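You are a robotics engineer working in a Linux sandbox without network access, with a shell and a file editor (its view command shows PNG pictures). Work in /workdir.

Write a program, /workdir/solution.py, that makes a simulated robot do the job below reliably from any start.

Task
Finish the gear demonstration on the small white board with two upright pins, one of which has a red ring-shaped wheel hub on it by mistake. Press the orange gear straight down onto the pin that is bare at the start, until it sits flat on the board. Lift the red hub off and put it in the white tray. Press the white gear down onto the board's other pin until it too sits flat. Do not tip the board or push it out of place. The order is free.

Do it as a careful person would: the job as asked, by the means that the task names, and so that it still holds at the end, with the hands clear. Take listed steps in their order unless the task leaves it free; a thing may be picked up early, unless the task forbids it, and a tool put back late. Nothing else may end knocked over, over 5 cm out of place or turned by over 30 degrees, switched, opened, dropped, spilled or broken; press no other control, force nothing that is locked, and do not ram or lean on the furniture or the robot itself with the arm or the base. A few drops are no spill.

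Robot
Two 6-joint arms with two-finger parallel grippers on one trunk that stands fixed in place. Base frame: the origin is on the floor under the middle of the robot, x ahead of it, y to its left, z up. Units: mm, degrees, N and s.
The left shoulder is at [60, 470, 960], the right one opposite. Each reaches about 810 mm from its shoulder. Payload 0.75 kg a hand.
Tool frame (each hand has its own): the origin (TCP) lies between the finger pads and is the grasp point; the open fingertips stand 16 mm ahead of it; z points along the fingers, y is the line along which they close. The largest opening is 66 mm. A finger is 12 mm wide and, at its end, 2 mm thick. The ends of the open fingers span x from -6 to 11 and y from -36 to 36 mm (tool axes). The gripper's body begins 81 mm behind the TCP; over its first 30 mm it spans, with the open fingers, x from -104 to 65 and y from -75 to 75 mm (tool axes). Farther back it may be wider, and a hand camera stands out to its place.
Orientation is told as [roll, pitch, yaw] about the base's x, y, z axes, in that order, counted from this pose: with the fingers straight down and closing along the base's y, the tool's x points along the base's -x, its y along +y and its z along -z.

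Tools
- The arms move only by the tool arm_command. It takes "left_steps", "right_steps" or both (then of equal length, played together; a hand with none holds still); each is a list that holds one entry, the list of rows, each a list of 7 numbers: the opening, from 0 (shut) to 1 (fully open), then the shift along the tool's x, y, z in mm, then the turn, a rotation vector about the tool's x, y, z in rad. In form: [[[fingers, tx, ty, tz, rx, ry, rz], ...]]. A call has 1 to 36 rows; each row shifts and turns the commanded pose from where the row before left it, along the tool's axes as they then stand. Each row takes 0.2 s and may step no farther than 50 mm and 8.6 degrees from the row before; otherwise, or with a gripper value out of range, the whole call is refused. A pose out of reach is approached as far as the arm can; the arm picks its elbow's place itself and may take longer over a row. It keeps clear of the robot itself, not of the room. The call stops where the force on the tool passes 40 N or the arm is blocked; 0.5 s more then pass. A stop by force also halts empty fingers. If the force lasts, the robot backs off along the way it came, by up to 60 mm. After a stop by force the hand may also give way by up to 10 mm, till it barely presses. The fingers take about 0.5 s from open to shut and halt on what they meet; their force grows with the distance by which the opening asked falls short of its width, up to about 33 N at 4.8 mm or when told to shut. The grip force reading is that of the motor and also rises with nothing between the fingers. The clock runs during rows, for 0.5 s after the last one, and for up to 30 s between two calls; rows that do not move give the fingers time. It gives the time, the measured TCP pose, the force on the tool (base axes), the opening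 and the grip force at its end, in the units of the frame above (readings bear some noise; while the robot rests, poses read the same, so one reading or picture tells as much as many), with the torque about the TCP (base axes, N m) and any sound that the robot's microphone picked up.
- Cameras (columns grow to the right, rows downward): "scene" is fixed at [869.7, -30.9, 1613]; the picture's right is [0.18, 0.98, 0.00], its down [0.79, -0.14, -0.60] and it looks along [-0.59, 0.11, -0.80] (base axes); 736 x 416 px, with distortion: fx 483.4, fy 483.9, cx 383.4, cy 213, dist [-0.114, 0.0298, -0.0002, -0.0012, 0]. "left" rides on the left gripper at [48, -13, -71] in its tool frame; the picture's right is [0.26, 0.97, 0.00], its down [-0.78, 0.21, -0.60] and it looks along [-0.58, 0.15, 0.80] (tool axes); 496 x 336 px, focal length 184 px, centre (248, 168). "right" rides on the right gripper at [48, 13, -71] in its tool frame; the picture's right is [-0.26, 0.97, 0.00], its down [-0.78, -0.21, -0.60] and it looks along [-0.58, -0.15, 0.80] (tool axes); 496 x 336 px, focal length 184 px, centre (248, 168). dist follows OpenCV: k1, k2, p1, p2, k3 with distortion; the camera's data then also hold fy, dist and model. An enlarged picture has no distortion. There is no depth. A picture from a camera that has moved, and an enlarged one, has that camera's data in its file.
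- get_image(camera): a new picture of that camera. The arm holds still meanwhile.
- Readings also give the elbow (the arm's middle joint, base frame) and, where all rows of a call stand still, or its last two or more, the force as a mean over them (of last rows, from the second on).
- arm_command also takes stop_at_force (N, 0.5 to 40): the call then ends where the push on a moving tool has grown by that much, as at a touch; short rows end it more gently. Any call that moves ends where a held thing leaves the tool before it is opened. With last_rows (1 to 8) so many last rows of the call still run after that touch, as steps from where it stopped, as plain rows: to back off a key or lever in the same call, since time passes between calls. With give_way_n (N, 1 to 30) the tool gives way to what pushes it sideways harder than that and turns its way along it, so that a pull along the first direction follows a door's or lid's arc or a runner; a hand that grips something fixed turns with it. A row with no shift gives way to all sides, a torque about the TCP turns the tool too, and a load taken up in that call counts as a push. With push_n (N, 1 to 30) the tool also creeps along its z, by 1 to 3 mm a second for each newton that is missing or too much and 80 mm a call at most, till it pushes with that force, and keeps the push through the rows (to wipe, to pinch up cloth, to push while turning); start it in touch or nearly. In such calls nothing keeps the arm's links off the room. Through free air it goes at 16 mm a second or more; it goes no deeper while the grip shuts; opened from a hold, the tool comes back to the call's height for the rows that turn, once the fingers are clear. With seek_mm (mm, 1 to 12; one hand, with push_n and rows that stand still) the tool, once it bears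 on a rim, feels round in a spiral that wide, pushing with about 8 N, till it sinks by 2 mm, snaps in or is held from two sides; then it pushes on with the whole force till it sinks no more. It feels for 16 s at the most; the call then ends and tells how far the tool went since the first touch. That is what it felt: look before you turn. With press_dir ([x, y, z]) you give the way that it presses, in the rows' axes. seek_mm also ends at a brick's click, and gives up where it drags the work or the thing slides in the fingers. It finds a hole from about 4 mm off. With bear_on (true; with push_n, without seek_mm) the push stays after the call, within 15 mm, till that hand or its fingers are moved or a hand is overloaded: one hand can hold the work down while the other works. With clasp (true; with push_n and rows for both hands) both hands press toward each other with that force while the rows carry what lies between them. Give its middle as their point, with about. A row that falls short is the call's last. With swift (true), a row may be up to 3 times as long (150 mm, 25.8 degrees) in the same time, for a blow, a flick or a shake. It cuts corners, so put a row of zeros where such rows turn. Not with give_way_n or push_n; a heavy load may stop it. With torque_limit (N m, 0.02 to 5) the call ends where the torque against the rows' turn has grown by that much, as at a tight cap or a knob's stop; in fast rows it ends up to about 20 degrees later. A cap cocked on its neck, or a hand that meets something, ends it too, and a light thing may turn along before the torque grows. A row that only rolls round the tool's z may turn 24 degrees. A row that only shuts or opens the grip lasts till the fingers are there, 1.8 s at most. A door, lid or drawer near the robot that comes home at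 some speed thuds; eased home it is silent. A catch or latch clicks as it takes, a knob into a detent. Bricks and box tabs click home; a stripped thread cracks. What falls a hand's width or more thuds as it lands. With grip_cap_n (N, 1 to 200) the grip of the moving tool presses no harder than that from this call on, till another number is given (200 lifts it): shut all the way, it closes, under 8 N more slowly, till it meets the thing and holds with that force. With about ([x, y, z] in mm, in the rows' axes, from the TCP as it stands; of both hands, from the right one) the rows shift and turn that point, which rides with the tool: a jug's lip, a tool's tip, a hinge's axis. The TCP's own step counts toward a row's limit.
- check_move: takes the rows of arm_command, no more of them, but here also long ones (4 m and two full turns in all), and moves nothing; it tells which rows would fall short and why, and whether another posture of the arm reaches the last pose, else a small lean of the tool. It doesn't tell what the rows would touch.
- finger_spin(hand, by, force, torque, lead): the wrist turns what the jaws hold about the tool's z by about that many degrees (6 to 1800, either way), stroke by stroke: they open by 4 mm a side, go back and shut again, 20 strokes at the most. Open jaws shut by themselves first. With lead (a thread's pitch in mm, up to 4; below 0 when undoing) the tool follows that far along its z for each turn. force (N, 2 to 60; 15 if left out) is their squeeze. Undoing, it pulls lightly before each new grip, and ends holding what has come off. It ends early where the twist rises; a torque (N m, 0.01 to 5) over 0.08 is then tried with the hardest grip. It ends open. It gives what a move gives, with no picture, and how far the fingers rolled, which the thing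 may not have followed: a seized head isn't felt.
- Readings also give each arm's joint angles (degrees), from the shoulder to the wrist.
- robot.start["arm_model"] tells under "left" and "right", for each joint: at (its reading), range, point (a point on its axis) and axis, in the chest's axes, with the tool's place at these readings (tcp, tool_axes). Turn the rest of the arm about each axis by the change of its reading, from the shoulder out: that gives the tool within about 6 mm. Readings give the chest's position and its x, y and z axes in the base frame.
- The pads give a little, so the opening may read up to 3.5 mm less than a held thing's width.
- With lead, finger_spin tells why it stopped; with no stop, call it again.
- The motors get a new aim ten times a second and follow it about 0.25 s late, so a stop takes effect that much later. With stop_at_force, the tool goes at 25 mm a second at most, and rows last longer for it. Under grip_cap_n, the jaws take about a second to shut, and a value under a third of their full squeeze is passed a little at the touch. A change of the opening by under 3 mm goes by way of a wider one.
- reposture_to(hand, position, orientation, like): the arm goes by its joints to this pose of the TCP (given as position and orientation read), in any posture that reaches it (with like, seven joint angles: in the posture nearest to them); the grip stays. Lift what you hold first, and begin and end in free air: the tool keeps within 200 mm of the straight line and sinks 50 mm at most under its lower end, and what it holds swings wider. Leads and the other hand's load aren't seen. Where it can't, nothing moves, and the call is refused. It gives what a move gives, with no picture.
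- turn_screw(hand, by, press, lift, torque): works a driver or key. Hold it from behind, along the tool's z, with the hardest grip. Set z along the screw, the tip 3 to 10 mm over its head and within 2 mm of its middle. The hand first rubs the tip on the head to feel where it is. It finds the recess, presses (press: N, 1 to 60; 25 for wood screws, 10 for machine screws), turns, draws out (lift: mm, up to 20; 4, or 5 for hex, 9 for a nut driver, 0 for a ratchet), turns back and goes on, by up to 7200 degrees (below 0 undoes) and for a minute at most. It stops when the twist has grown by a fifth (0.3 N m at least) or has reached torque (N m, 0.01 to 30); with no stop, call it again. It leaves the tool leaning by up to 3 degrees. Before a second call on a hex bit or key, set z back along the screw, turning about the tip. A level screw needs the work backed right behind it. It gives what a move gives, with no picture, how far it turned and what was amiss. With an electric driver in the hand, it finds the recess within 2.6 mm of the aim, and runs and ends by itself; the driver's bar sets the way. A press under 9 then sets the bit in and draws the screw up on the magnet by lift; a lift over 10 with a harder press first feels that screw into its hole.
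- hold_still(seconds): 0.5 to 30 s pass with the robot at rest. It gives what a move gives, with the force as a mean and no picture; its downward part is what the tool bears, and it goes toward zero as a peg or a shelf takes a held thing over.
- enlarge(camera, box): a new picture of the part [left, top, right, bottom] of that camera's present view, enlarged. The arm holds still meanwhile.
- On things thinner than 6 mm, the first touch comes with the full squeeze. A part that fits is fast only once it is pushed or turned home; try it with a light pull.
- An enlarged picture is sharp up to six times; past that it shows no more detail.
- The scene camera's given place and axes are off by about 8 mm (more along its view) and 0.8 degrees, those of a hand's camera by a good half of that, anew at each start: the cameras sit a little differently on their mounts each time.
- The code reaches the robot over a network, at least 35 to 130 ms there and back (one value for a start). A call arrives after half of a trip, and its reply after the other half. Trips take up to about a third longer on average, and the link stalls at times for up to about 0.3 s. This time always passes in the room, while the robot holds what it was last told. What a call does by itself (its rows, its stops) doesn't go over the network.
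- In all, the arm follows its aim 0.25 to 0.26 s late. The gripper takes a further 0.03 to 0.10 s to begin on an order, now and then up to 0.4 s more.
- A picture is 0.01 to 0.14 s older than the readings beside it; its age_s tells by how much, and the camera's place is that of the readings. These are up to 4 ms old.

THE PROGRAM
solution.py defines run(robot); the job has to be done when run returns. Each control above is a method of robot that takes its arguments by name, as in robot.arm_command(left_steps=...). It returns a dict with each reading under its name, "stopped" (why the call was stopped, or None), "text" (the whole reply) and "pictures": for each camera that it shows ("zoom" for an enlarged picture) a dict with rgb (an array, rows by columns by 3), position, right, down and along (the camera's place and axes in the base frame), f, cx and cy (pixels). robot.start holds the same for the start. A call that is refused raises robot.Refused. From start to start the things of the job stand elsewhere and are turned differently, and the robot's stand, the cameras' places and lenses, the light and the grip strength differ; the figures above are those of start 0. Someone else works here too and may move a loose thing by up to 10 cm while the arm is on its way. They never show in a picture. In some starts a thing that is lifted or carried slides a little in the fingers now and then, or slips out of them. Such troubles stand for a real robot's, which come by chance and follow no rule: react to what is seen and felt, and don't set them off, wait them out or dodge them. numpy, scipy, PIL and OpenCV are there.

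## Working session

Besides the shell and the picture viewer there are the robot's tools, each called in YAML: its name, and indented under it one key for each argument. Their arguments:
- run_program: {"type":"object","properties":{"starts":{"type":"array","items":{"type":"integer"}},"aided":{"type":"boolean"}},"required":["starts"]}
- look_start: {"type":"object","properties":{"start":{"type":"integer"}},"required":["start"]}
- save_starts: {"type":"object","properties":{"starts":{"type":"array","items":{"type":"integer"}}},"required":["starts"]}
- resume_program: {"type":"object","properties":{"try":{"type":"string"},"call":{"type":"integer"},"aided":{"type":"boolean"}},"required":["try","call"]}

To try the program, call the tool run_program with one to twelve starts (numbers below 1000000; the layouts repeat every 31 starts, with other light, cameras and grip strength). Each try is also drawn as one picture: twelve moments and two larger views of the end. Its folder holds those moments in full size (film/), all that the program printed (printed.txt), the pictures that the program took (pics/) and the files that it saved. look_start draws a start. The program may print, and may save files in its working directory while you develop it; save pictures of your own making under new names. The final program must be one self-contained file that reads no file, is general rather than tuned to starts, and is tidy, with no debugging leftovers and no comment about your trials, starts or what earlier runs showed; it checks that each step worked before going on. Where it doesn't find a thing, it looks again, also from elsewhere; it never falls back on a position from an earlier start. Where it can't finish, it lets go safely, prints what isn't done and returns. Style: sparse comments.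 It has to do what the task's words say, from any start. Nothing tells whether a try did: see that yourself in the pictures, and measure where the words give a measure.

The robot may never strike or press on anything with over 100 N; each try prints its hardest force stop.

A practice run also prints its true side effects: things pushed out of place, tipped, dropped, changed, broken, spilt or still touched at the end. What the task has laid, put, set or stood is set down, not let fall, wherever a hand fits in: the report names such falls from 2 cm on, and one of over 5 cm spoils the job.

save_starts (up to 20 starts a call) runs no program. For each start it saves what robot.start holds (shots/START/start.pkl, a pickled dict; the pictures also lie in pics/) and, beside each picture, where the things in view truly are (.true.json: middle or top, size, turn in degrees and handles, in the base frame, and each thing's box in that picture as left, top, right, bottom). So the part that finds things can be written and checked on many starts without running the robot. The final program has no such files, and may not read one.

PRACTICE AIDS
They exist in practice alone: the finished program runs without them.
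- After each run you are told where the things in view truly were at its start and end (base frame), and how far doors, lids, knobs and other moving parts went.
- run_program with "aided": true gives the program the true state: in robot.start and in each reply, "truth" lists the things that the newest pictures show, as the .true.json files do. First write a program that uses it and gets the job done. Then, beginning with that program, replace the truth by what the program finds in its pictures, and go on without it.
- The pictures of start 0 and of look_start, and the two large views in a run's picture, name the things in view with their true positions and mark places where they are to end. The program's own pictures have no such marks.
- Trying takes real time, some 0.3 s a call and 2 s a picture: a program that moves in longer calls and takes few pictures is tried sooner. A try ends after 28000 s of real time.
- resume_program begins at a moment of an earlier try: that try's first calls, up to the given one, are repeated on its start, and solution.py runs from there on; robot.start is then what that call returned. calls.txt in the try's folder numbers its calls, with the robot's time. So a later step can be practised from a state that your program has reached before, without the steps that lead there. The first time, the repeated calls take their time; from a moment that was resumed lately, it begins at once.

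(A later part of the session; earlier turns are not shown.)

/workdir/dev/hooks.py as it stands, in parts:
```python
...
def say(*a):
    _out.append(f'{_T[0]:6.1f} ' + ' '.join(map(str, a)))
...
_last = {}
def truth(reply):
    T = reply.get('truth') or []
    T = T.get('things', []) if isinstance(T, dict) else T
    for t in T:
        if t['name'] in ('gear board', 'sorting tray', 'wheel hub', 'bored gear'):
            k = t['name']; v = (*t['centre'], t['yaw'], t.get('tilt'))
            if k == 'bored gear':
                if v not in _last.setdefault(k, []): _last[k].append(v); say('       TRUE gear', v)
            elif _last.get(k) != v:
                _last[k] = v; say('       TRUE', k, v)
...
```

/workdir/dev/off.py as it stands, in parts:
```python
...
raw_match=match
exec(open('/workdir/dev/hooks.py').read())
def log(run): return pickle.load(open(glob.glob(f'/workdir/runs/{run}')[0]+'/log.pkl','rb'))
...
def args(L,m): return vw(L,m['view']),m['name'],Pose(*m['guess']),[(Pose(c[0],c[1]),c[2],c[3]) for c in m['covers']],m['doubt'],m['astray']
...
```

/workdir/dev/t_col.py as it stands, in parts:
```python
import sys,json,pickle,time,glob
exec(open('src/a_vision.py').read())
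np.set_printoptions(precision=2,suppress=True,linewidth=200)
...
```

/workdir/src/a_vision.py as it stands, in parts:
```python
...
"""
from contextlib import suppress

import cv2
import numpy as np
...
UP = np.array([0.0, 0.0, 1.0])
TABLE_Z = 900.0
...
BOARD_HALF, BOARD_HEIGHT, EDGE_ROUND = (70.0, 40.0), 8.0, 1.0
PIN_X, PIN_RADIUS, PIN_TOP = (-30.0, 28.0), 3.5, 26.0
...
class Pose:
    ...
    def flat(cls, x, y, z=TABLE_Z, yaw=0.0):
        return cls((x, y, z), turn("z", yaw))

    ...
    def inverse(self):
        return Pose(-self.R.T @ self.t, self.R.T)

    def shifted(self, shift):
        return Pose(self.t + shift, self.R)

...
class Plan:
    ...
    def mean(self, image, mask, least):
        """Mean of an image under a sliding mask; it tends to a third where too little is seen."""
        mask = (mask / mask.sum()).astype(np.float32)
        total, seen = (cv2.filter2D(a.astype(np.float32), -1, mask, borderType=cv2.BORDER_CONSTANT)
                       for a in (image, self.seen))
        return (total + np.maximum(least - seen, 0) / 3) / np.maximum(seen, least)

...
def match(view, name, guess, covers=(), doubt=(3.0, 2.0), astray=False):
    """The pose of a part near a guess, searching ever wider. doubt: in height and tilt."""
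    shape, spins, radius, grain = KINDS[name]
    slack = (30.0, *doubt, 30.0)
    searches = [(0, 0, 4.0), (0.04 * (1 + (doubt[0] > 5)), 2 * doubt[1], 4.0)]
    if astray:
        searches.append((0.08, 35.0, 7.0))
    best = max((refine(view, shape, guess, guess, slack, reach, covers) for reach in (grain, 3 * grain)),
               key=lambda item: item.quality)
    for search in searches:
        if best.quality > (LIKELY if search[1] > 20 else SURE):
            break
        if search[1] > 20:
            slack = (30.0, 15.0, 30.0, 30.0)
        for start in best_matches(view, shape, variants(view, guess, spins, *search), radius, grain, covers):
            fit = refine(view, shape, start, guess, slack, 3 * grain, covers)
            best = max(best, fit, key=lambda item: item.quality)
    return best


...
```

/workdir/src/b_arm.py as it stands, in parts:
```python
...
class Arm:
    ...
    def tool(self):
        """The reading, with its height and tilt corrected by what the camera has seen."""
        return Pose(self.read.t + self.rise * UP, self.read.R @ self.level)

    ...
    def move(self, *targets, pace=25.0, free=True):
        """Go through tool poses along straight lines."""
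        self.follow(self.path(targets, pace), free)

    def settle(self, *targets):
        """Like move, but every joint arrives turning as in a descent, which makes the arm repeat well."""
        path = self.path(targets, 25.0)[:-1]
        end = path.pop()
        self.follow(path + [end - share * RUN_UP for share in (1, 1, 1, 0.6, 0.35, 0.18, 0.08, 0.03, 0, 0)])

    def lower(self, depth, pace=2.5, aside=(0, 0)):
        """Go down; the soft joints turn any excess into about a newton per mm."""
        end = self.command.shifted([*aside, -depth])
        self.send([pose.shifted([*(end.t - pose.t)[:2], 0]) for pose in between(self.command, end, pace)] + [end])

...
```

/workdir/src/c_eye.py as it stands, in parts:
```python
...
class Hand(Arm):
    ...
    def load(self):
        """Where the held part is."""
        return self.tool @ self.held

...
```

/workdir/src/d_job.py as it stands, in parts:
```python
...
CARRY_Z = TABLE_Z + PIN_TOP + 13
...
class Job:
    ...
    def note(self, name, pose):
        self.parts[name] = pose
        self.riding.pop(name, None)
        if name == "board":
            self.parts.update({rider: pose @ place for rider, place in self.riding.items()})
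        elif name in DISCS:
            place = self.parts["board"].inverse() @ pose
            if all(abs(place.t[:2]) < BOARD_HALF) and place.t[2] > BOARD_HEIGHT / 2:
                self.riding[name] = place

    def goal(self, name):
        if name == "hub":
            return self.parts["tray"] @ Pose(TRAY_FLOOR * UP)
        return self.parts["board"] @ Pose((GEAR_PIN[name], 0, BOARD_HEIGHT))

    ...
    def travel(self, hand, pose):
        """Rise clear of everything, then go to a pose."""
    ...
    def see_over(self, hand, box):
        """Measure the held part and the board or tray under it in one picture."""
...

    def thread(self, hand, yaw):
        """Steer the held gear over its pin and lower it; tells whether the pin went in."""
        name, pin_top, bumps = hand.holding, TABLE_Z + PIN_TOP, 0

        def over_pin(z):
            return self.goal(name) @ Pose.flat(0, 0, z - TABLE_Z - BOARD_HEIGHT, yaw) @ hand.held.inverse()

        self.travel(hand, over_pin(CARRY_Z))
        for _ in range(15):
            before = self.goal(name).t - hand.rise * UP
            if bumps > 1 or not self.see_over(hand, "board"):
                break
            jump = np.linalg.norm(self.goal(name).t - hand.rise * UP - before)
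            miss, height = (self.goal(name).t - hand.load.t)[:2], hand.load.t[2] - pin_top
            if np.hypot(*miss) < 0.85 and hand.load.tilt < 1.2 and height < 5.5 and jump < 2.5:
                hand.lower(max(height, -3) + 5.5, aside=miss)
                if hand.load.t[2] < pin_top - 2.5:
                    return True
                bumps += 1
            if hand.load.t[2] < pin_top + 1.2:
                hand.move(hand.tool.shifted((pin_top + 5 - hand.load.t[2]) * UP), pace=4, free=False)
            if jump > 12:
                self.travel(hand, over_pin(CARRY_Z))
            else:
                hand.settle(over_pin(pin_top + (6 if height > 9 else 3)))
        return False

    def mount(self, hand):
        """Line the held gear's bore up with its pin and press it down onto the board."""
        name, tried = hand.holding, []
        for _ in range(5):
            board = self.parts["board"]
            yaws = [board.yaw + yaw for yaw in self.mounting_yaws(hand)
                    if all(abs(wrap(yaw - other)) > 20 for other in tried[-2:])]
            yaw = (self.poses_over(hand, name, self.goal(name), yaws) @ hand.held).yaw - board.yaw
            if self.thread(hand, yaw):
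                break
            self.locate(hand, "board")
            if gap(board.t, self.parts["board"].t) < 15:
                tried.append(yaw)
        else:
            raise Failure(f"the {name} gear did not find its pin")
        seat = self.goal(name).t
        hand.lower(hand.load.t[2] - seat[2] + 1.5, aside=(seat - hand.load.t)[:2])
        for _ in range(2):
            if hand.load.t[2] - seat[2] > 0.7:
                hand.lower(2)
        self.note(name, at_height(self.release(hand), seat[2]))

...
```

```bash
cd /workdir && python - <<'E'
def sub(p,a,b,n=1):
    s=open(p).read(); assert s.count(a)>=1,(p,a); open(p,'w').write(s.replace(a,b,n))
def block(p,start,end,new):
    s=open(p).read(); i=s.index(start); j=s.index(end,i) if end else len(s); open(p,'w').write(s[:i]+new+s[j:])
A,B,C,D=['src/'+x for x in('a_vision.py','b_arm.py','c_eye.py','d_job.py')]
sub(A,"from contextlib import suppress\n","from contextlib import suppress\nfrom copy import copy\n")
sub(A,'''    slack = (30.0, *doubt, 30.0)
    searches''','''    if name == "board":
        # Stretching the dark tones makes the shadowed foot of a side outweigh its rim.
        view = copy(view)
        view.rgb = -22500 / (view.rgb + 10)
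    slack = (30.0, *doubt, 30.0)
    searches''')
block(D,"    def thread(","    def mount(",'''    def thread(self, hand, yaw):
        """Steer the held gear over its pin and lower it; tells whether the pin went in."""
        name, pin_top = hand.holding, TABLE_Z + PIN_TOP
        nudges = [0.0, 0.8, -0.8]  # along the line of sight, where the camera is least sure

        def over_pin(z):
            gear = self.goal(name) @ Pose.flat(0, 0, z - TABLE_Z - BOARD_HEIGHT, yaw)
            return (gear @ hand.held.inverse()).shifted(nudges[0] * hand.tool.R[:, 0] * [1, 1, 0])

        self.travel(hand, over_pin(CARRY_Z))
        for look in range(18):
            before = self.goal(name).t - hand.rise * UP
            if not self.see_over(hand, "board"):
                break
            jump = np.linalg.norm(self.goal(name).t - hand.rise * UP - before)
            miss = (over_pin(pin_top) @ hand.held.t - hand.load.t)[:2]
            height = hand.load.t[2] - pin_top
            if np.hypot(*miss) < min(0.6 + 0.04 * look, 0.9) and hand.load.tilt < 1.2 and height < 5.5 and jump < 2.5:
                hand.lower(max(height, -3) + 5, aside=miss)
                if hand.load.t[2] < pin_top - 2.2:
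                    return True
                del nudges[0]
            if hand.load.t[2] < pin_top + 1.2:
                hand.move(hand.tool.shifted((pin_top + 5 - hand.load.t[2]) * UP), pace=4, free=False)
            if not nudges:
                break
            if jump > 12:
                self.travel(hand, over_pin(CARRY_Z))
            else:
                hand.settle(over_pin(pin_top + (6 if height > 9 else 3.2)))
        return False

''')
# hooks: truth with every look
s=open('dev/hooks.py').read()
s=s.replace("                if v not in _last.setdefault(k, []): _last[k].append(v); say('       TRUE gear', v)","                if v not in _last.setdefault(k, [])[-2:]: _last[k].append(v); say('       TRUE gear', v)")
open('dev/hooks.py','w').write(s)
E
cat > dev/t_re.py <<'E'
exec(open('/workdir/dev/off.py').read())
import collections
Q=collections.defaultdict(list)
for run in sys.argv[2:]:
    G=log(run)
    for m in G['matches']:
        if m['name'] not in sys.argv[1].split(',') or m['q']<0.5: continue
        f=raw_match(*args(G,m)); d=np.linalg.norm(f.pose.t-m['fit'][0]); Q[m['name']].append((m['q'],f.quality))
        if f.quality<0.76 or d>2.5: print(run,m['n'],m['name'],f"{m['q']:.2f}->{f.quality:.2f}",f.pose.t-m['fit'][0])
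for k,q in Q.items(): print(k,len(q),np.mean(q,0),np.percentile(q,5,axis=0))
E
python dev/t_re.py board,orange,white 016_start1 016_start12 016_start13 016_start17 016_start22 016_start30 017_start35; ./build.sh dev/hooks.py
```

```text
016_start12 35 board 0.82->0.71 [ 0.   -0.11 -0.55]
016_start12 37 white 0.94->0.93 [-1.54  7.19 -0.93]
016_start17 4 orange 0.57->0.59 [-0.37 -1.02  0.35]
016_start17 29 board 0.86->0.82 [-1.37  0.71  7.01]
016_start17 43 board 0.96->0.86 [-0.05  0.06 -2.61]
016_start17 78 board 0.71->0.70 [0.28 0.05 0.09]
016_start22 2 board 0.76->0.85 [-1.6  -1.56  1.96]
016_start22 17 orange 0.95->0.95 [-1.17 -1.74  1.88]
016_start30 9 orange 0.74->0.73 [-0.8   0.31  0.48]
016_start30 43 white 0.73->0.72 [-0.61  0.32  0.58]
016_start30 45 board 0.77->0.73 [-0.1   0.08 -1.  ]
016_start30 47 white 0.84->0.86 [-2.36 -0.6   1.22]
017_start35 44 board 0.59->0.78 [-0.49  3.17  1.95]
017_start35 51 board 0.85->0.72 [ 0.82 -0.03  0.72]
017_start35 57 board 0.79->0.75 [0.41 0.04 0.08]
board 121 [0.86 0.89] [0.7  0.77]
orange 132 [0.9 0.9] [0.83 0.81]
white 94 [0.94 0.94] [0.83 0.84]
1339 solution.py
```

run_program:
  starts: [100,101,102,103,104,107,108,109]
  aided: true

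```text
start 100: the program ran to its end; ended at 146 s after 94 calls; force stops 0; side effects: none; picture: runs/018_start100/film.png
truly, at the start (base frame, mm): bored gear middle [416.0, -40.0, 904.0], turned 36.0 degrees; first gear pin top [450.0, 67.0, 908.0], turned -90.0 degrees; wheel hub middle [508.0, 63.0, 913.0], turned 0.0 degrees; white sorting tray top [470.0, -173.0, 903.0], turned 0.0 degrees; bored gear middle [369.0, 232.0, 904.0], turned -25.0 degrees; second gear pin top [508.0, 67.0, 908.0], turned -90.0 degrees; gear board middle [480.0, 67.0, 913.0], turned 0.0 degrees; sorting tray middle [470.0, -173.0, 911.0], turned 0.0 degrees; second island drawer middle [436.0, 301.0, 784.0], slid to 0.0 (shut 0.0, open 312.0); glue stick middle [590.0, 400.0, 948.0], turned 0.0 degrees; third island drawer middle [436.0, -283.0, 784.0], slid to 0.0 (shut 0.0, open 312.0); printed cube middle [650.0, 17.0, 914.0], turned 25.0 degrees; hex driver middle [690.0, 420.0, 910.0], turned 80.0 degrees; second pull-out board middle [478.0, 301.0, 681.0], slid to 0.0 (shut 0.0, open 300.0)
truly, at the end (base frame, mm): bored gear middle [449.0, 64.0, 912.0], turned 57.0 degrees; first gear pin top [448.0, 64.0, 908.0], turned -90.0 degrees; wheel hub middle [467.0, -173.0, 908.0], turned -28.0 degrees; white sorting tray top [470.0, -173.0, 903.0], turned 0.0 degrees; bored gear middle [507.0, 63.0, 912.0], turned -39.0 degrees; second gear pin top [506.0, 64.0, 908.0], turned -90.0 degrees; glue stick middle [590.0, 400.0, 948.0], turned 0.0 degrees; sorting tray middle [470.0, -173.0, 911.0], turned 0.0 degrees; white printer model dial middle [615.0, -525.0, 940.0], turned to -0.0 degrees (shut 0.0, open 60.0); hex driver middle [690.0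, 420.0, 910.0], turned 80.0 degrees; gear board middle [478.0, 64.0, 913.0], turned 0.0 degrees
truly, parts that move: second island drawer slides from 0 (shut) to 312 (open) mm: 0 at the start, 0 to 0 on the way, 0 at the end; third island drawer slides from 0 (shut) to 312 (open) mm: 0 at the start, 0 to 0 on the way, 0 at the end; second pull-out board slides from 0 (shut) to 300 (open) mm: 0 at the start, 0 to 0 on the way, 0 at the end; white printer model dial turns from 0 (shut) to 60 (open) degrees: -0 at the start, -0 to -0 on the way, -0 at the end; wheel hub rib slides from 0 (shut) to 2 (open) mm: -0 at the start, -0 to -0 on the way, -0 at the end; third pull-out board slides from 0 (shut) to 300 (open) mm: 0 at the start, 0 to 0 on the way, 0 at the end
Done: both gears sit on their pins, the hub is in the tray.

start 101: the program ran to its end; ended at 155 s after 110 calls; force stops 0; side effects: none; picture: runs/018_start101/film.png
truly, at the start (base frame, mm): bored gear middle [453.0, 25.0, 904.0], turned 53.0 degrees; first gear pin top [500.0, 133.0, 908.0], turned -90.0 degrees; wheel hub middle [558.0, 130.0, 913.0], turned 0.0 degrees; white sorting tray top [520.0, -107.0, 903.0], turned 0.0 degrees; bored gear middle [508.0, 226.0, 904.0], turned -29.0 degrees; second gear pin top [558.0, 133.0, 908.0], turned -90.0 degrees; sorting tray middle [520.0, -107.0, 911.0], turned 0.0 degrees; gear board middle [530.0, 133.0, 913.0], turned 0.0 degrees; third island drawer middle [486.0, -183.0, 784.0], slid to 0.0 (shut 0.0, open 312.0); printed cube middle [700.0, 83.0, 914.0], turned 25.0 degrees; second island drawer middle [486.0, 401.0, 784.0], slid to 0.0 (shut 0.0, open 312.0)
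truly, at the end (base frame, mm): bored gear middle [498.0, 131.0, 912.0], turned 64.0 degrees; first gear pin top [499.0, 131.0, 908.0], turned -90.0 degrees; wheel hub middle [520.0, -106.0, 908.0], turned -29.0 degrees; white sorting tray top [520.0, -107.0, 903.0], turned 0.0 degrees; bored gear middle [557.0, 131.0, 912.0], turned -58.0 degrees; second gear pin top [557.0, 132.0, 908.0], turned -90.0 degrees; second island drawer middle [486.0, 401.0, 784.0], slid to 0.0 (shut 0.0, open 312.0); glue stick middle [640.0, 500.0, 948.0], turned 0.0 degrees; white printer model dial middle [665.0, -425.0, 940.0], turned to -0.0 degrees (shut 0.0, open 60.0); gear board middle [529.0, 131.0, 913.0], turned 0.0 degrees; sorting tray middle [520.0, -107.0, 911.0], turned 0.0 degrees; third island drawer middle [486.0, -183.0, 784.0], slid to 0.0 (shut 0.0, open 312.0); white printer bed carriage middle [723.0, -575.0, 1021.0], slid to -0.0 (shut -50.0, open 30.0); white printer build plate middle [723.0, -575.0, 1057.0], turned -90.0 degrees
truly, parts that move: third island drawer slides from 0 (shut) to 312 (open) mm: 0 at the start, 0 to 0 on the way, 0 at the end; second island drawer slides from 0 (shut) to 312 (open) mm: 0 at the start, 0 to 0 on the way, 0 at the end; white printer bed carriage slides from -50 (shut) to 30 (open) mm: -0 at the start, -0 to -0 on the way, -0 at the end; second pull-out board slides from 0 (shut) to 300 (open) mm: 0 at the start, 0 to 0 on the way, 0 at the end; wheel hub rib slides from 0 (shut) to 2 (open) mm: -0 at the start, -0 to -0 on the way, -0 at the end; third pull-out board slides from 0 (shut) to 300 (open) mm: 0 at the start, 0 to 0 on the way, 0 at the end; white printer model dial turns from 0 (shut) to 60 (open) degrees: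 -0 at the start, -0 to -0 on the way, -0 at the end
Done: both gears sit on their pins, the hub is in the tray.

start 102: the program ran to its end; ended at 221 s after 136 calls; force stops 0; side effects: none; picture: runs/018_start102/film.png
truly, at the start (base frame, mm): bored gear middle [391.0, 66.0, 904.0], turned 146.0 degrees; first gear pin top [516.0, 170.0, 908.0], turned -90.0 degrees; wheel hub middle [574.0, 166.0, 913.0], turned 0.0 degrees; white sorting tray top [536.0, -70.0, 903.0], turned 0.0 degrees; bored gear middle [552.0, 259.0, 904.0], turned -112.0 degrees; second gear pin top [574.0, 170.0, 908.0], turned -90.0 degrees; gear board middle [546.0, 170.0, 913.0], turned 0.0 degrees; sorting tray middle [536.0, -70.0, 911.0], turned 0.0 degrees; second island drawer middle [436.0, 351.0, 784.0], slid to 0.0 (shut 0.0, open 312.0); glue stick middle [590.0, 450.0, 948.0], turned 0.0 degrees; third island drawer middle [436.0, -233.0, 784.0], slid to 0.0 (shut 0.0, open 312.0); printed cube middle [716.0, 120.0, 914.0], turned 25.0 degrees; hex driver middle [690.0, 470.0, 910.0], turned 80.0 degrees; second pull-out board middle [478.0, 351.0, 681.0], slid to 0.0 (shut 0.0, open 300.0)
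truly, at the end (base frame, mm): bored gear middle [514.0, 167.0, 912.0], turned -177.0 degrees; first gear pin top [514.0, 168.0, 908.0], turned -91.0 degrees; wheel hub middle [538.0, -66.0, 908.0], turned -44.0 degrees; white sorting tray top [536.0, -70.0, 903.0], turned 0.0 degrees; bored gear middle [572.0, 165.0, 912.0], turned -167.0 degrees; second gear pin top [572.0, 167.0, 908.0], turned -91.0 degrees; glue stick middle [590.0, 450.0, 948.0], turned 0.0 degrees; white printer model dial middle [615.0, -475.0, 940.0], turned to -0.0 degrees (shut 0.0, open 60.0); third island drawer middle [436.0, -233.0, 784.0], slid to 0.0 (shut 0.0, open 312.0); gear board middle [544.0, 167.0, 913.0], turned -1.0 degrees; hex driver middle [690.0, 470.0, 910.0], turned 80.0 degrees; white printer bed carriage middle [673.0, -625.0, 1021.0], slid to -0.0 (shut -50.0, open 30.0); white printer build plate middle [673.0, -625.0, 1057.0], turned -90.0 degrees; sorting tray middle [536.0, -70.0, 911.0], turned 0.0 degrees
truly, parts that move: second island drawer slides from 0 (shut) to 312 (open) mm: 0 at the start, 0 to 0 on the way, 0 at the end; third island drawer slides from 0 (shut) to 312 (open) mm: 0 at the start, 0 to 0 on the way, 0 at the end; second pull-out board slides from 0 (shut) to 300 (open) mm: 0 at the start, 0 to 0 on the way, 0 at the end; white printer model dial turns from 0 (shut) to 60 (open) degrees: -0 at the start, -0 to -0 on the way, -0 at the end; white printer bed carriage slides from -50 (shut) to 30 (open) mm: -0 at the start, -0 to -0 on the way, -0 at the end; wheel hub rib slides from 0 (shut) to 2 (open) mm: -0 at the start, -0 to -0 on the way, -0 at the end; third pull-out board slides from 0 (shut) to 300 (open) mm: 0 at the start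, 0 to 0 on the way, 0 at the end
Done: both gears sit on their pins, the hub is in the tray.
  27.1 !! FAIL in pick the orange is not where it was
 151.9 !! FAIL in thread a place is out of reach
 151.9 !! FAIL in mount a place is out of reach
 163.4 !! FAIL in set_down no level place for the white

start 103: the program ran to its end; ended at 161 s after 105 calls; force stops 0; side effects: none; picture: runs/018_start103/film.png
truly, at the start (base frame, mm): bored gear middle [517.0, 38.0, 904.0], turned 7.0 degrees; first gear pin top [541.0, 170.0, 908.0], turned -90.0 degrees; wheel hub middle [599.0, 166.0, 913.0], turned 0.0 degrees; white sorting tray top [561.0, -70.0, 903.0], turned 0.0 degrees; bored gear middle [455.0, 232.0, 904.0], turned 57.0 degrees; second gear pin top [599.0, 170.0, 908.0], turned -90.0 degrees; sorting tray middle [561.0, -70.0, 911.0], turned 0.0 degrees; gear board middle [571.0, 170.0, 913.0], turned 0.0 degrees; second island drawer middle [436.0, 351.0, 784.0], slid to 0.0 (shut 0.0, open 312.0); glue stick middle [590.0, 450.0, 948.0], turned 0.0 degrees; third island drawer middle [436.0, -233.0, 784.0], slid to 0.0 (shut 0.0, open 312.0); hex driver middle [690.0, 470.0, 910.0], turned 80.0 degrees
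truly, at the end (base frame, mm): bored gear middle [538.0, 166.0, 912.0], turned 19.0 degrees; first gear pin top [538.0, 166.0, 908.0], turned -91.0 degrees; wheel hub middle [557.0, -68.0, 908.0], turned -35.0 degrees; white sorting tray top [561.0, -70.0, 903.0], turned 0.0 degrees; bored gear middle [597.0, 164.0, 912.0], turned 21.0 degrees; second gear pin top [596.0, 165.0, 908.0], turned -91.0 degrees; glue stick middle [590.0, 450.0, 948.0], turned 0.0 degrees; white printer model dial middle [615.0, -475.0, 940.0], turned to -0.0 degrees (shut 0.0, open 60.0); gear board middle [568.0, 165.0, 913.0], turned -1.0 degrees; hex driver middle [690.0, 470.0, 910.0], turned 80.0 degrees; white printer bed carriage middle [673.0, -625.0, 1021.0], slid to -0.0 (shut -50.0, open 30.0); white printer build plate middle [673.0, -625.0, 1057.0], turned -90.0 degrees
truly, parts that move: second island drawer slides from 0 (shut) to 312 (open) mm: 0 at the start, 0 to 0 on the way, 0 at the end; third island drawer slides from 0 (shut) to 312 (open) mm: 0 at the start, 0 to 0 on the way, 0 at the end; white printer model dial turns from 0 (shut) to 60 (open) degrees: -0 at the start, -0 to -0 on the way, -0 at the end; white printer bed carriage slides from -50 (shut) to 30 (open) mm: -0 at the start, -0 to -0 on the way, -0 at the end; wheel hub rib slides from 0 (shut) to 2 (open) mm: -0 at the start, -0 to -0 on the way, -0 at the end
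Done: both gears sit on their pins, the hub is in the tray.

start 104: the program ran to its end; ended at 267 s after 166 calls; force stops 0; side effects: none; picture: runs/018_start104/film.png
truly, at the start (base frame, mm): bored gear middle [397.0, -66.0, 904.0], turned 161.0 degrees; first gear pin top [452.0, 70.0, 908.0], turned -90.0 degrees; wheel hub middle [510.0, 66.0, 913.0], turned 0.0 degrees; white sorting tray top [472.0, -170.0, 903.0], turned 0.0 degrees; bored gear middle [444.0, 179.0, 904.0], turned -99.0 degrees; second gear pin top [510.0, 70.0, 908.0], turned -90.0 degrees; sorting tray middle [472.0, -170.0, 911.0], turned 0.0 degrees; gear board middle [482.0, 70.0, 913.0], turned 0.0 degrees; second island drawer middle [536.0, 251.0, 784.0], slid to 0.0 (shut 0.0, open 312.0); printed cube middle [652.0, 20.0, 914.0], turned 25.0 degrees
truly, at the end (base frame, mm): bored gear middle [451.0, 62.0, 912.0], turned -150.0 degrees; first gear pin top [452.0, 62.0, 908.0], turned -90.0 degrees; wheel hub middle [470.0, -169.0, 908.0], turned -29.0 degrees; white sorting tray top [472.0, -170.0, 903.0], turned 0.0 degrees; bored gear middle [509.0, 62.0, 912.0], turned -101.0 degrees; second gear pin top [510.0, 63.0, 908.0], turned -90.0 degrees; sorting tray middle [472.0, -170.0, 911.0], turned 0.0 degrees; third island drawer middle [536.0, -333.0, 784.0], slid to 0.0 (shut 0.0, open 312.0); glue stick middle [690.0, 350.0, 948.0], turned 0.0 degrees; second island drawer middle [536.0, 251.0, 784.0], slid to 0.0 (shut 0.0, open 312.0); gear board middle [482.0, 62.0, 913.0], turned 0.0 degrees
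truly, parts that move: second island drawer slides from 0 (shut) to 312 (open) mm: 0 at the start, 0 to 0 on the way, 0 at the end; third island drawer slides from 0 (shut) to 312 (open) mm: 0 at the start, 0 to 0 on the way, 0 at the end; second pull-out board slides from 0 (shut) to 300 (open) mm: 0 at the start, 0 to 0 on the way, 0 at the end; wheel hub rib slides from 0 (shut) to 2 (open) mm: -0 at the start, -0 to -0 on the way, -0 at the end; third pull-out board slides from 0 (shut) to 300 (open) mm: 0 at the start, 0 to 0 on the way, 0 at the end
Done: both gears sit on their pins, the hub is in the tray.
  97.2 !! TEXT ight_elbow: [11.5, -481.3, 1262.3] | left joints allow a turn about the tool's z of: [200.0, -140.0] | chest position: [-0.0, 0.0, 959.9] | chest axes: [[1.0, 0.0, 0.0], [0.0, 1.0, 0.0], [0.0, 0.0, 1.0]] | stopped in row 8 (left hand): the held thing left the tool; the commanded pose is now the measured one
  99.3 !! FAIL in search the left arm was stopped: stopped in row 8 (left hand): the held thing left the tool; the commanded pose is now the measured one
  99.3 !! FAIL in locate the left arm was stopped: stopped in row 8 (left hand): the held thing left the tool; the commanded pose is now the measured one
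  99.3 !! FAIL in mount the left arm was stopped: stopped in row 8 (left hand): the held thing left the tool; the commanded pose is now the measured one
 116.2 !! FAIL in pick the fingers met something beside the orange

start 107: the program ran to its end; ended at 142 s after 94 calls; force stops 0; side effects: none; picture: runs/018_start107/film.png
truly, at the start (base frame, mm): bored gear middle [431.0, 66.0, 904.0], turned 116.0 degrees; first gear pin top [513.0, 170.0, 908.0], turned -90.0 degrees; wheel hub middle [571.0, 166.0, 913.0], turned 0.0 degrees; white sorting tray top [533.0, -70.0, 903.0], turned 0.0 degrees; bored gear middle [496.0, 269.0, 904.0], turned 82.0 degrees; second gear pin top [571.0, 170.0, 908.0], turned -90.0 degrees; gear board middle [543.0, 170.0, 913.0], turned 0.0 degrees; sorting tray middle [533.0, -70.0, 911.0], turned 0.0 degrees; second island drawer middle [436.0, 351.0, 784.0], slid to 0.0 (shut 0.0, open 312.0); glue stick middle [590.0, 450.0, 948.0], turned 0.0 degrees; third island drawer middle [436.0, -233.0, 784.0], slid to 0.0 (shut 0.0, open 312.0); printed cube middle [713.0, 120.0, 914.0], turned 25.0 degrees; hex driver middle [690.0, 470.0, 910.0], turned 80.0 degrees
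truly, at the end (base frame, mm): bored gear middle [512.0, 169.0, 912.0], turned 126.0 degrees; first gear pin top [513.0, 169.0, 908.0], turned -92.0 degrees; wheel hub middle [534.0, -68.0, 908.0], turned -31.0 degrees; white sorting tray top [533.0, -70.0, 903.0], turned 0.0 degrees; bored gear middle [571.0, 166.0, 912.0], turned 47.0 degrees; second gear pin top [571.0, 167.0, 908.0], turned -92.0 degrees; glue stick middle [590.0, 450.0, 948.0], turned 0.0 degrees; white printer model dial middle [615.0, -475.0, 940.0], turned to -0.0 degrees (shut 0.0, open 60.0); gear board middle [543.0, 168.0, 913.0], turned -2.0 degrees; hex driver middle [690.0, 470.0, 910.0], turned 80.0 degrees; white printer bed carriage middle [673.0, -625.0, 1021.0], slid to -0.0 (shut -50.0, open 30.0); white printer build plate middle [673.0, -625.0, 1057.0], turned -90.0 degrees; white printer gantry middle [658.0, -625.0, 1232.0], slid to -0.0 (shut -100.0, open 10.0); sorting tray middle [533.0, -70.0, 911.0], turned 0.0 degrees
truly, parts that move: second island drawer slides from 0 (shut) to 312 (open) mm: 0 at the start, 0 to 0 on the way, 0 at the end; third island drawer slides from 0 (shut) to 312 (open) mm: 0 at the start, 0 to 0 on the way, 0 at the end; white printer model dial turns from 0 (shut) to 60 (open) degrees: -0 at the start, -0 to -0 on the way, -0 at the end; white printer bed carriage slides from -50 (shut) to 30 (open) mm: -0 at the start, -0 to -0 on the way, -0 at the end; white printer gantry slides from -100 (shut) to 10 (open) mm: -0 at the start, -0 to -0 on the way, -0 at the end; wheel hub rib slides from 0 (shut) to 2 (open) mm: -0 at the start, -0 to -0 on the way, -0 at the end
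Done: both gears sit on their pins, the hub is in the tray.

start 108: the program ran to its end; ended at 155 s after 100 calls; force stops 0; side effects: none; picture: runs/018_start108/film.png
truly, at the start (base frame, mm): bored gear middle [529.0, 34.0, 904.0], turned -85.0 degrees; first gear pin top [500.0, 162.0, 908.0], turned -90.0 degrees; wheel hub middle [558.0, 158.0, 913.0], turned 0.0 degrees; white sorting tray top [520.0, -78.0, 903.0], turned 0.0 degrees; bored gear middle [502.0, 255.0, 904.0], turned -3.0 degrees; second gear pin top [558.0, 162.0, 908.0], turned -90.0 degrees; gear board middle [530.0, 162.0, 913.0], turned 0.0 degrees; second island drawer middle [486.0, 301.0, 784.0], slid to 0.0 (shut 0.0, open 312.0); white printer model dial middle [665.0, -525.0, 940.0], turned to -0.0 degrees (shut 0.0, open 60.0); white printer bed carriage middle [723.0, -675.0, 1021.0], slid to -0.0 (shut -50.0, open 30.0); glue stick middle [640.0, 400.0, 948.0], turned 0.0 degrees; white printer build plate middle [723.0, -675.0, 1057.0], turned -90.0 degrees; white printer gantry middle [708.0, -675.0, 1232.0], slid to -0.0 (shut -100.0, open 10.0); sorting tray middle [520.0, -78.0, 911.0], turned 0.0 degrees; printed cube middle [700.0, 112.0, 914.0], turned 25.0 degrees; hex driver middle [740.0, 420.0, 910.0], turned 80.0 degrees
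truly, at the end (base frame, mm): bored gear middle [500.0, 160.0, 912.0], turned -63.0 degrees; first gear pin top [500.0, 161.0, 908.0], turned -90.0 degrees; wheel hub middle [516.0, -78.0, 908.0], turned -27.0 degrees; white sorting tray top [520.0, -78.0, 903.0], turned 0.0 degrees; bored gear middle [557.0, 160.0, 912.0], turned -31.0 degrees; second gear pin top [558.0, 161.0, 908.0], turned -90.0 degrees; glue stick middle [640.0, 400.0, 948.0], turned 0.0 degrees; second island drawer middle [486.0, 301.0, 784.0], slid to 0.0 (shut 0.0, open 312.0); third island drawer middle [486.0, -283.0, 784.0], slid to 0.0 (shut 0.0, open 312.0); gear board middle [530.0, 161.0, 913.0], turned 0.0 degrees; white printer model dial middle [665.0, -525.0, 940.0], turned to -0.0 degrees (shut 0.0, open 60.0); sorting tray middle [520.0, -78.0, 911.0], turned 0.0 degrees; hex driver middle [740.0, 420.0, 910.0], turned 80.0 degrees
truly, parts that move: second island drawer slides from 0 (shut) to 312 (open) mm: 0 at the start, 0 to 0 on the way, 0 at the end; white printer model dial turns from 0 (shut) to 60 (open) degrees: -0 at the start, -0 to -0 on the way, -0 at the end; white printer bed carriage slides from -50 (shut) to 30 (open) mm: -0 at the start, -0 to -0 on the way, -0 at the end; white printer gantry slides from -100 (shut) to 10 (open) mm: -0 at the start, -0 to -0 on the way, -0 at the end; wheel hub rib slides from 0 (shut) to 2 (open) mm: -0 at the start, -0 to -0 on the way, -0 at the end; third island drawer slides from 0 (shut) to 312 (open) mm: 0 at the start, 0 to 0 on the way, 0 at the end
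Done: both gears sit on their pins, the hub is in the tray.

start 109: the program ran to its end; ended at 117 s after 67 calls; force stops 0; side effects: none; picture: runs/018_start109/film.png
truly, at the start (base frame, mm): bored gear middle [344.0, -57.0, 904.0], turned 3.0 degrees; first gear pin top [409.0, 70.0, 908.0], turned -90.0 degrees; wheel hub middle [467.0, 66.0, 913.0], turned 0.0 degrees; white sorting tray top [429.0, -170.0, 903.0], turned 0.0 degrees; bored gear middle [440.0, 202.0, 904.0], turned 113.0 degrees; second gear pin top [467.0, 70.0, 908.0], turned -90.0 degrees; sorting tray middle [429.0, -170.0, 911.0], turned 0.0 degrees; gear board middle [439.0, 70.0, 913.0], turned 0.0 degrees; printed cube middle [609.0, 20.0, 914.0], turned 25.0 degrees; second island drawer middle [486.0, 251.0, 784.0], slid to 0.0 (shut 0.0, open 312.0); printed cube middle [679.0, -70.0, 914.0], turned 50.0 degrees; third island drawer middle [486.0, -333.0, 784.0], slid to 0.0 (shut 0.0, open 312.0)
truly, at the end (base frame, mm): bored gear middle [408.0, 70.0, 912.0], turned 17.0 degrees; first gear pin top [409.0, 70.0, 908.0], turned -90.0 degrees; wheel hub middle [467.0, 66.0, 913.0], turned 0.0 degrees; white sorting tray top [429.0, -170.0, 903.0], turned 0.0 degrees; bored gear middle [440.0, 202.0, 904.0], turned 113.0 degrees; second gear pin top [467.0, 70.0, 908.0], turned -90.0 degrees; sorting tray middle [429.0, -170.0, 911.0], turned 0.0 degrees; glue stick middle [640.0, 350.0, 948.0], turned 0.0 degrees; third island drawer middle [486.0, -333.0, 784.0], slid to 0.0 (shut 0.0, open 312.0); second island drawer middle [486.0, 251.0, 784.0], slid to 0.0 (shut 0.0, open 312.0); gear board middle [439.0, 70.0, 913.0], turned 0.0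 degrees; wheel hub rib middle [479.0, 66.0, 915.0], slid to -0.0 (shut 0.0, open 2.0); white printer model dial middle [665.0, -575.0, 940.0], turned to -0.0 degrees (shut 0.0, open 60.0)
truly, parts that move: second island drawer slides from 0 (shut) to 312 (open) mm: 0 at the start, 0 to 0 on the way, 0 at the end; third island drawer slides from 0 (shut) to 312 (open) mm: 0 at the start, 0 to 0 on the way, 0 at the end; white printer model dial turns from 0 (shut) to 60 (open) degrees: -0 at the start, -0 to -0 on the way, -0 at the end; second pull-out board slides from 0 (shut) to 300 (open) mm: 0 at the start, 0 to 0 on the way, 0 at the end; wheel hub rib slides from 0 (shut) to 2 (open) mm: -0 at the start, -0 to -0 on the way, -0 at the end; third pull-out board slides from 0 (shut) to 300 (open) mm: 0 at the start, 0 to 0 on the way, 0 at the end
Gave up: the hub does not stay in place
Not done: the red hub is not in the tray; the white gear is not on its pin
 113.0 !! FAIL in bring the hub does not stay in place
```

```bash
cd /workdir && python dev/rep.py '018_*' | cut -c1-900; python dev/t_bias.py '018_*' | tail -2; echo; awk '$1>40' runs/018_start109/trace.txt | grep "#\|LOCATE" | cut -c1-110 | head -8
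```

```text
== 018_start100  146.2  pics 41
   (480,67,0,0)@0.0 [L orange 25] MOUNT@32.9:3looks [L hub 20] spot@78.8hub [R hub 10] PICK@81.4:1looks [L white 20] OVERFALSE@125.8 MOUN(480,66,0,0)@135.4 MOUNT@122.6:3looks RELE(478,64,-1,0)@137.4 RELE(478,64,0,0)@138.9
   low #1b0.70 #17h0.09 #22t0.74 cpu 18
== 018_start101  154.7  pics 53
   (530,133,0,0)@0.0 [L orange 15] MOUN(529,133,0,0)@52.9 MOUN(529,132,0,0)@54.7 MOUNT@28.8:8looks [L hub 20] [R hub 25] PICK@92.5:1looks [L white 20] OVERFALSE@135.4 MOUNT@133.2:3looks RELE(529,131,0,0)@146.3
   low  cpu 4
== 018_start102  220.9  pics 59
   (546,170,0,0)@0.0 [L orange 10] 27.1 !! FAIL in pick the orange is not where it was LET_GO@27.1 spot@32.8orange [L orange 10] MOUNT@47.7:3looks [L hub 20] PICK(546,169,-1,0)@79.8 [R hub 25] PICK@101.0:1looks [L white 20] OVERFALSE@146.1 151.9 !! FAIL in thread a place is out of reach 151.9 !! FAIL in mount a place is out of reach MOUNT@144.1:2looks LET_GO@151.9 163.4 !! FAIL in set_down no level place for the white [L white 20] OVERFALSE@191.2 MOUN(544,168,-1,0)@191.2 spot@196.0board spot@196.0board MOUN(544,167,-1,0)@209.7 MOUNT@188.1:3looks
   low #3o0.07 #4o0.04 #40b0.71 #48o0.67 #49b0.73 cpu 33
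== 018_start103  160.9  pics 51
   (571,170,0,0)@0.0 [L orange 25] MOUNT@24.4:3looks RELE(570,167,0,0)@36.3 RELE(570,168,0,0)@37.8 [L hub 20] PICK(570,166,0,0)@52.5 spot@73.4hub [R hub 35] PICK@76.2:1looks [L white 20] OVERFALSE@122.5 MOUN(569,166,0,0)@144.3 MOUN(569,166,-1,0)@148.5 MOUN(568,165,-1,0)@150.2 MOUNT@119.8:6looks
   low #18h0.06 #34b0.69 cpu 15
== 018_start104  266.4  pics 83
   (482,70,0,0)@0.0 [L orange 30] MOUN(482,69,0,0)@50.8 spot@55.8board MOUN(483,69,0,0)@82.3 MOUN(483,68,0,0)@88.2 MOUN(484,67,0,0)@94.1 97.2 !! TEXT ight_elbow: [11.5, -481.3, 1262.3] | left joints allow a turn about the tool's z of: [200.0, -140.0] | ches 99.3 !! FAIL in search the left arm was stopped: stopped in row 8 (left hand): the held thing left the tool; the command 99.3 !! FAIL in locate the left arm was stopped: stopped in row 8 (left hand): the held thing left the tool; the command 99.3 !! FAIL in mount the left arm was stopped: stopped in row 8 (left hand): the held thing left the tool; the commande MOUNT@24.8:13looks LET_GO@99.3 [L orange 10] PICK(484,66,0,0)@115.0 116.2 !! FAIL in pick the fingers met something beside the orange LET_GO@116.2 LET_(483,65,0,0)@116.2 [L orange 10] PICK(484,64,0,0)@124.9 MOUN(483,64,0,0)@148.2 MOUNT@129.6:6looks [L hub 20] [R hub 10] PICK@185
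   low #17b0.58 #78b0.72 #81b0.72 cpu 37
== 018_start107  142.1  pics 43
   (543,170,0,0)@0.0 [L orange 10] MOUNT@25.6:3looks RELE(544,170,-1,0)@38.1 RELE(543,170,-1,0)@39.7 [L hub 15] PICK(543,169,-1,0)@49.9 [R hub 25] PICK@73.3:1looks [L white 15] OVERFALSE@117.7 MOUN(542,169,-1,0)@128.1 MOUN(542,168,-2,0)@129.9 MOUN(543,168,-2,0)@131.9 MOUNT@115.0:4looks
   low  cpu 5
== 018_start108  154.6  pics 50
   (530,162,0,0)@0.0 [L orange 30] MOUNT@30.2:3looks RELE(530,161,0,0)@42.1 [L hub 15] [R hub 30] PICK@79.2:1looks [L white 15] OVERFALSE@128.0 MOUNT@119.8:6looks
   low #42b0.73 cpu 18
== 018_start109  117.3  pics 22
   (439,70,0,0)@0.0 spot@14.9orange [L orange 25] MOUNT@27.7:3looks 113.0 !! FAIL in bring the hub does not stay in place
   low #2o0.16 cpu 4
orange [-0.01  0.11 -0.25] [0.66 0.23 0.24]
white [-0.15  0.23 -0.02] [0.31 0.44 0.2 ]

  44.8   #12 board q 0.94 s 0.06 [437.59  69.78 899.42] yaw 0.1 tilt 0.41 d [-0.7  0.8 -0.6] 0.1s
  44.8   #13 orange q 0.98 s 0.16 [406.83  69.01 907.44] yaw 25.2 tilt 0.12 d [ 0.2  0.4 -0.6] 0.0s
  44.8 LOCATE left hub
  46.4   #14 hub q 0.92 s 0.13 [465.61  65.07 908.21] yaw -0.2 tilt 0.28 d [ 3.3 -6.4  0.2] 0.1s
  51.0 LOCATE right hub
  55.0   #15 hub q 0.96 s 0.14 [466.98  66.05 906.7 ] yaw -0.1 tilt 2.18 d [ 1.3  0.6 -1.3] 0.0s
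  60.0 LOCATE left hub
  63.4   #16 hub q 0.96 s 0.11 [465.45  65.53 907.94] yaw -0.4 tilt 0.01 d [-3.7  0.4 -0.1] 0.1s
```

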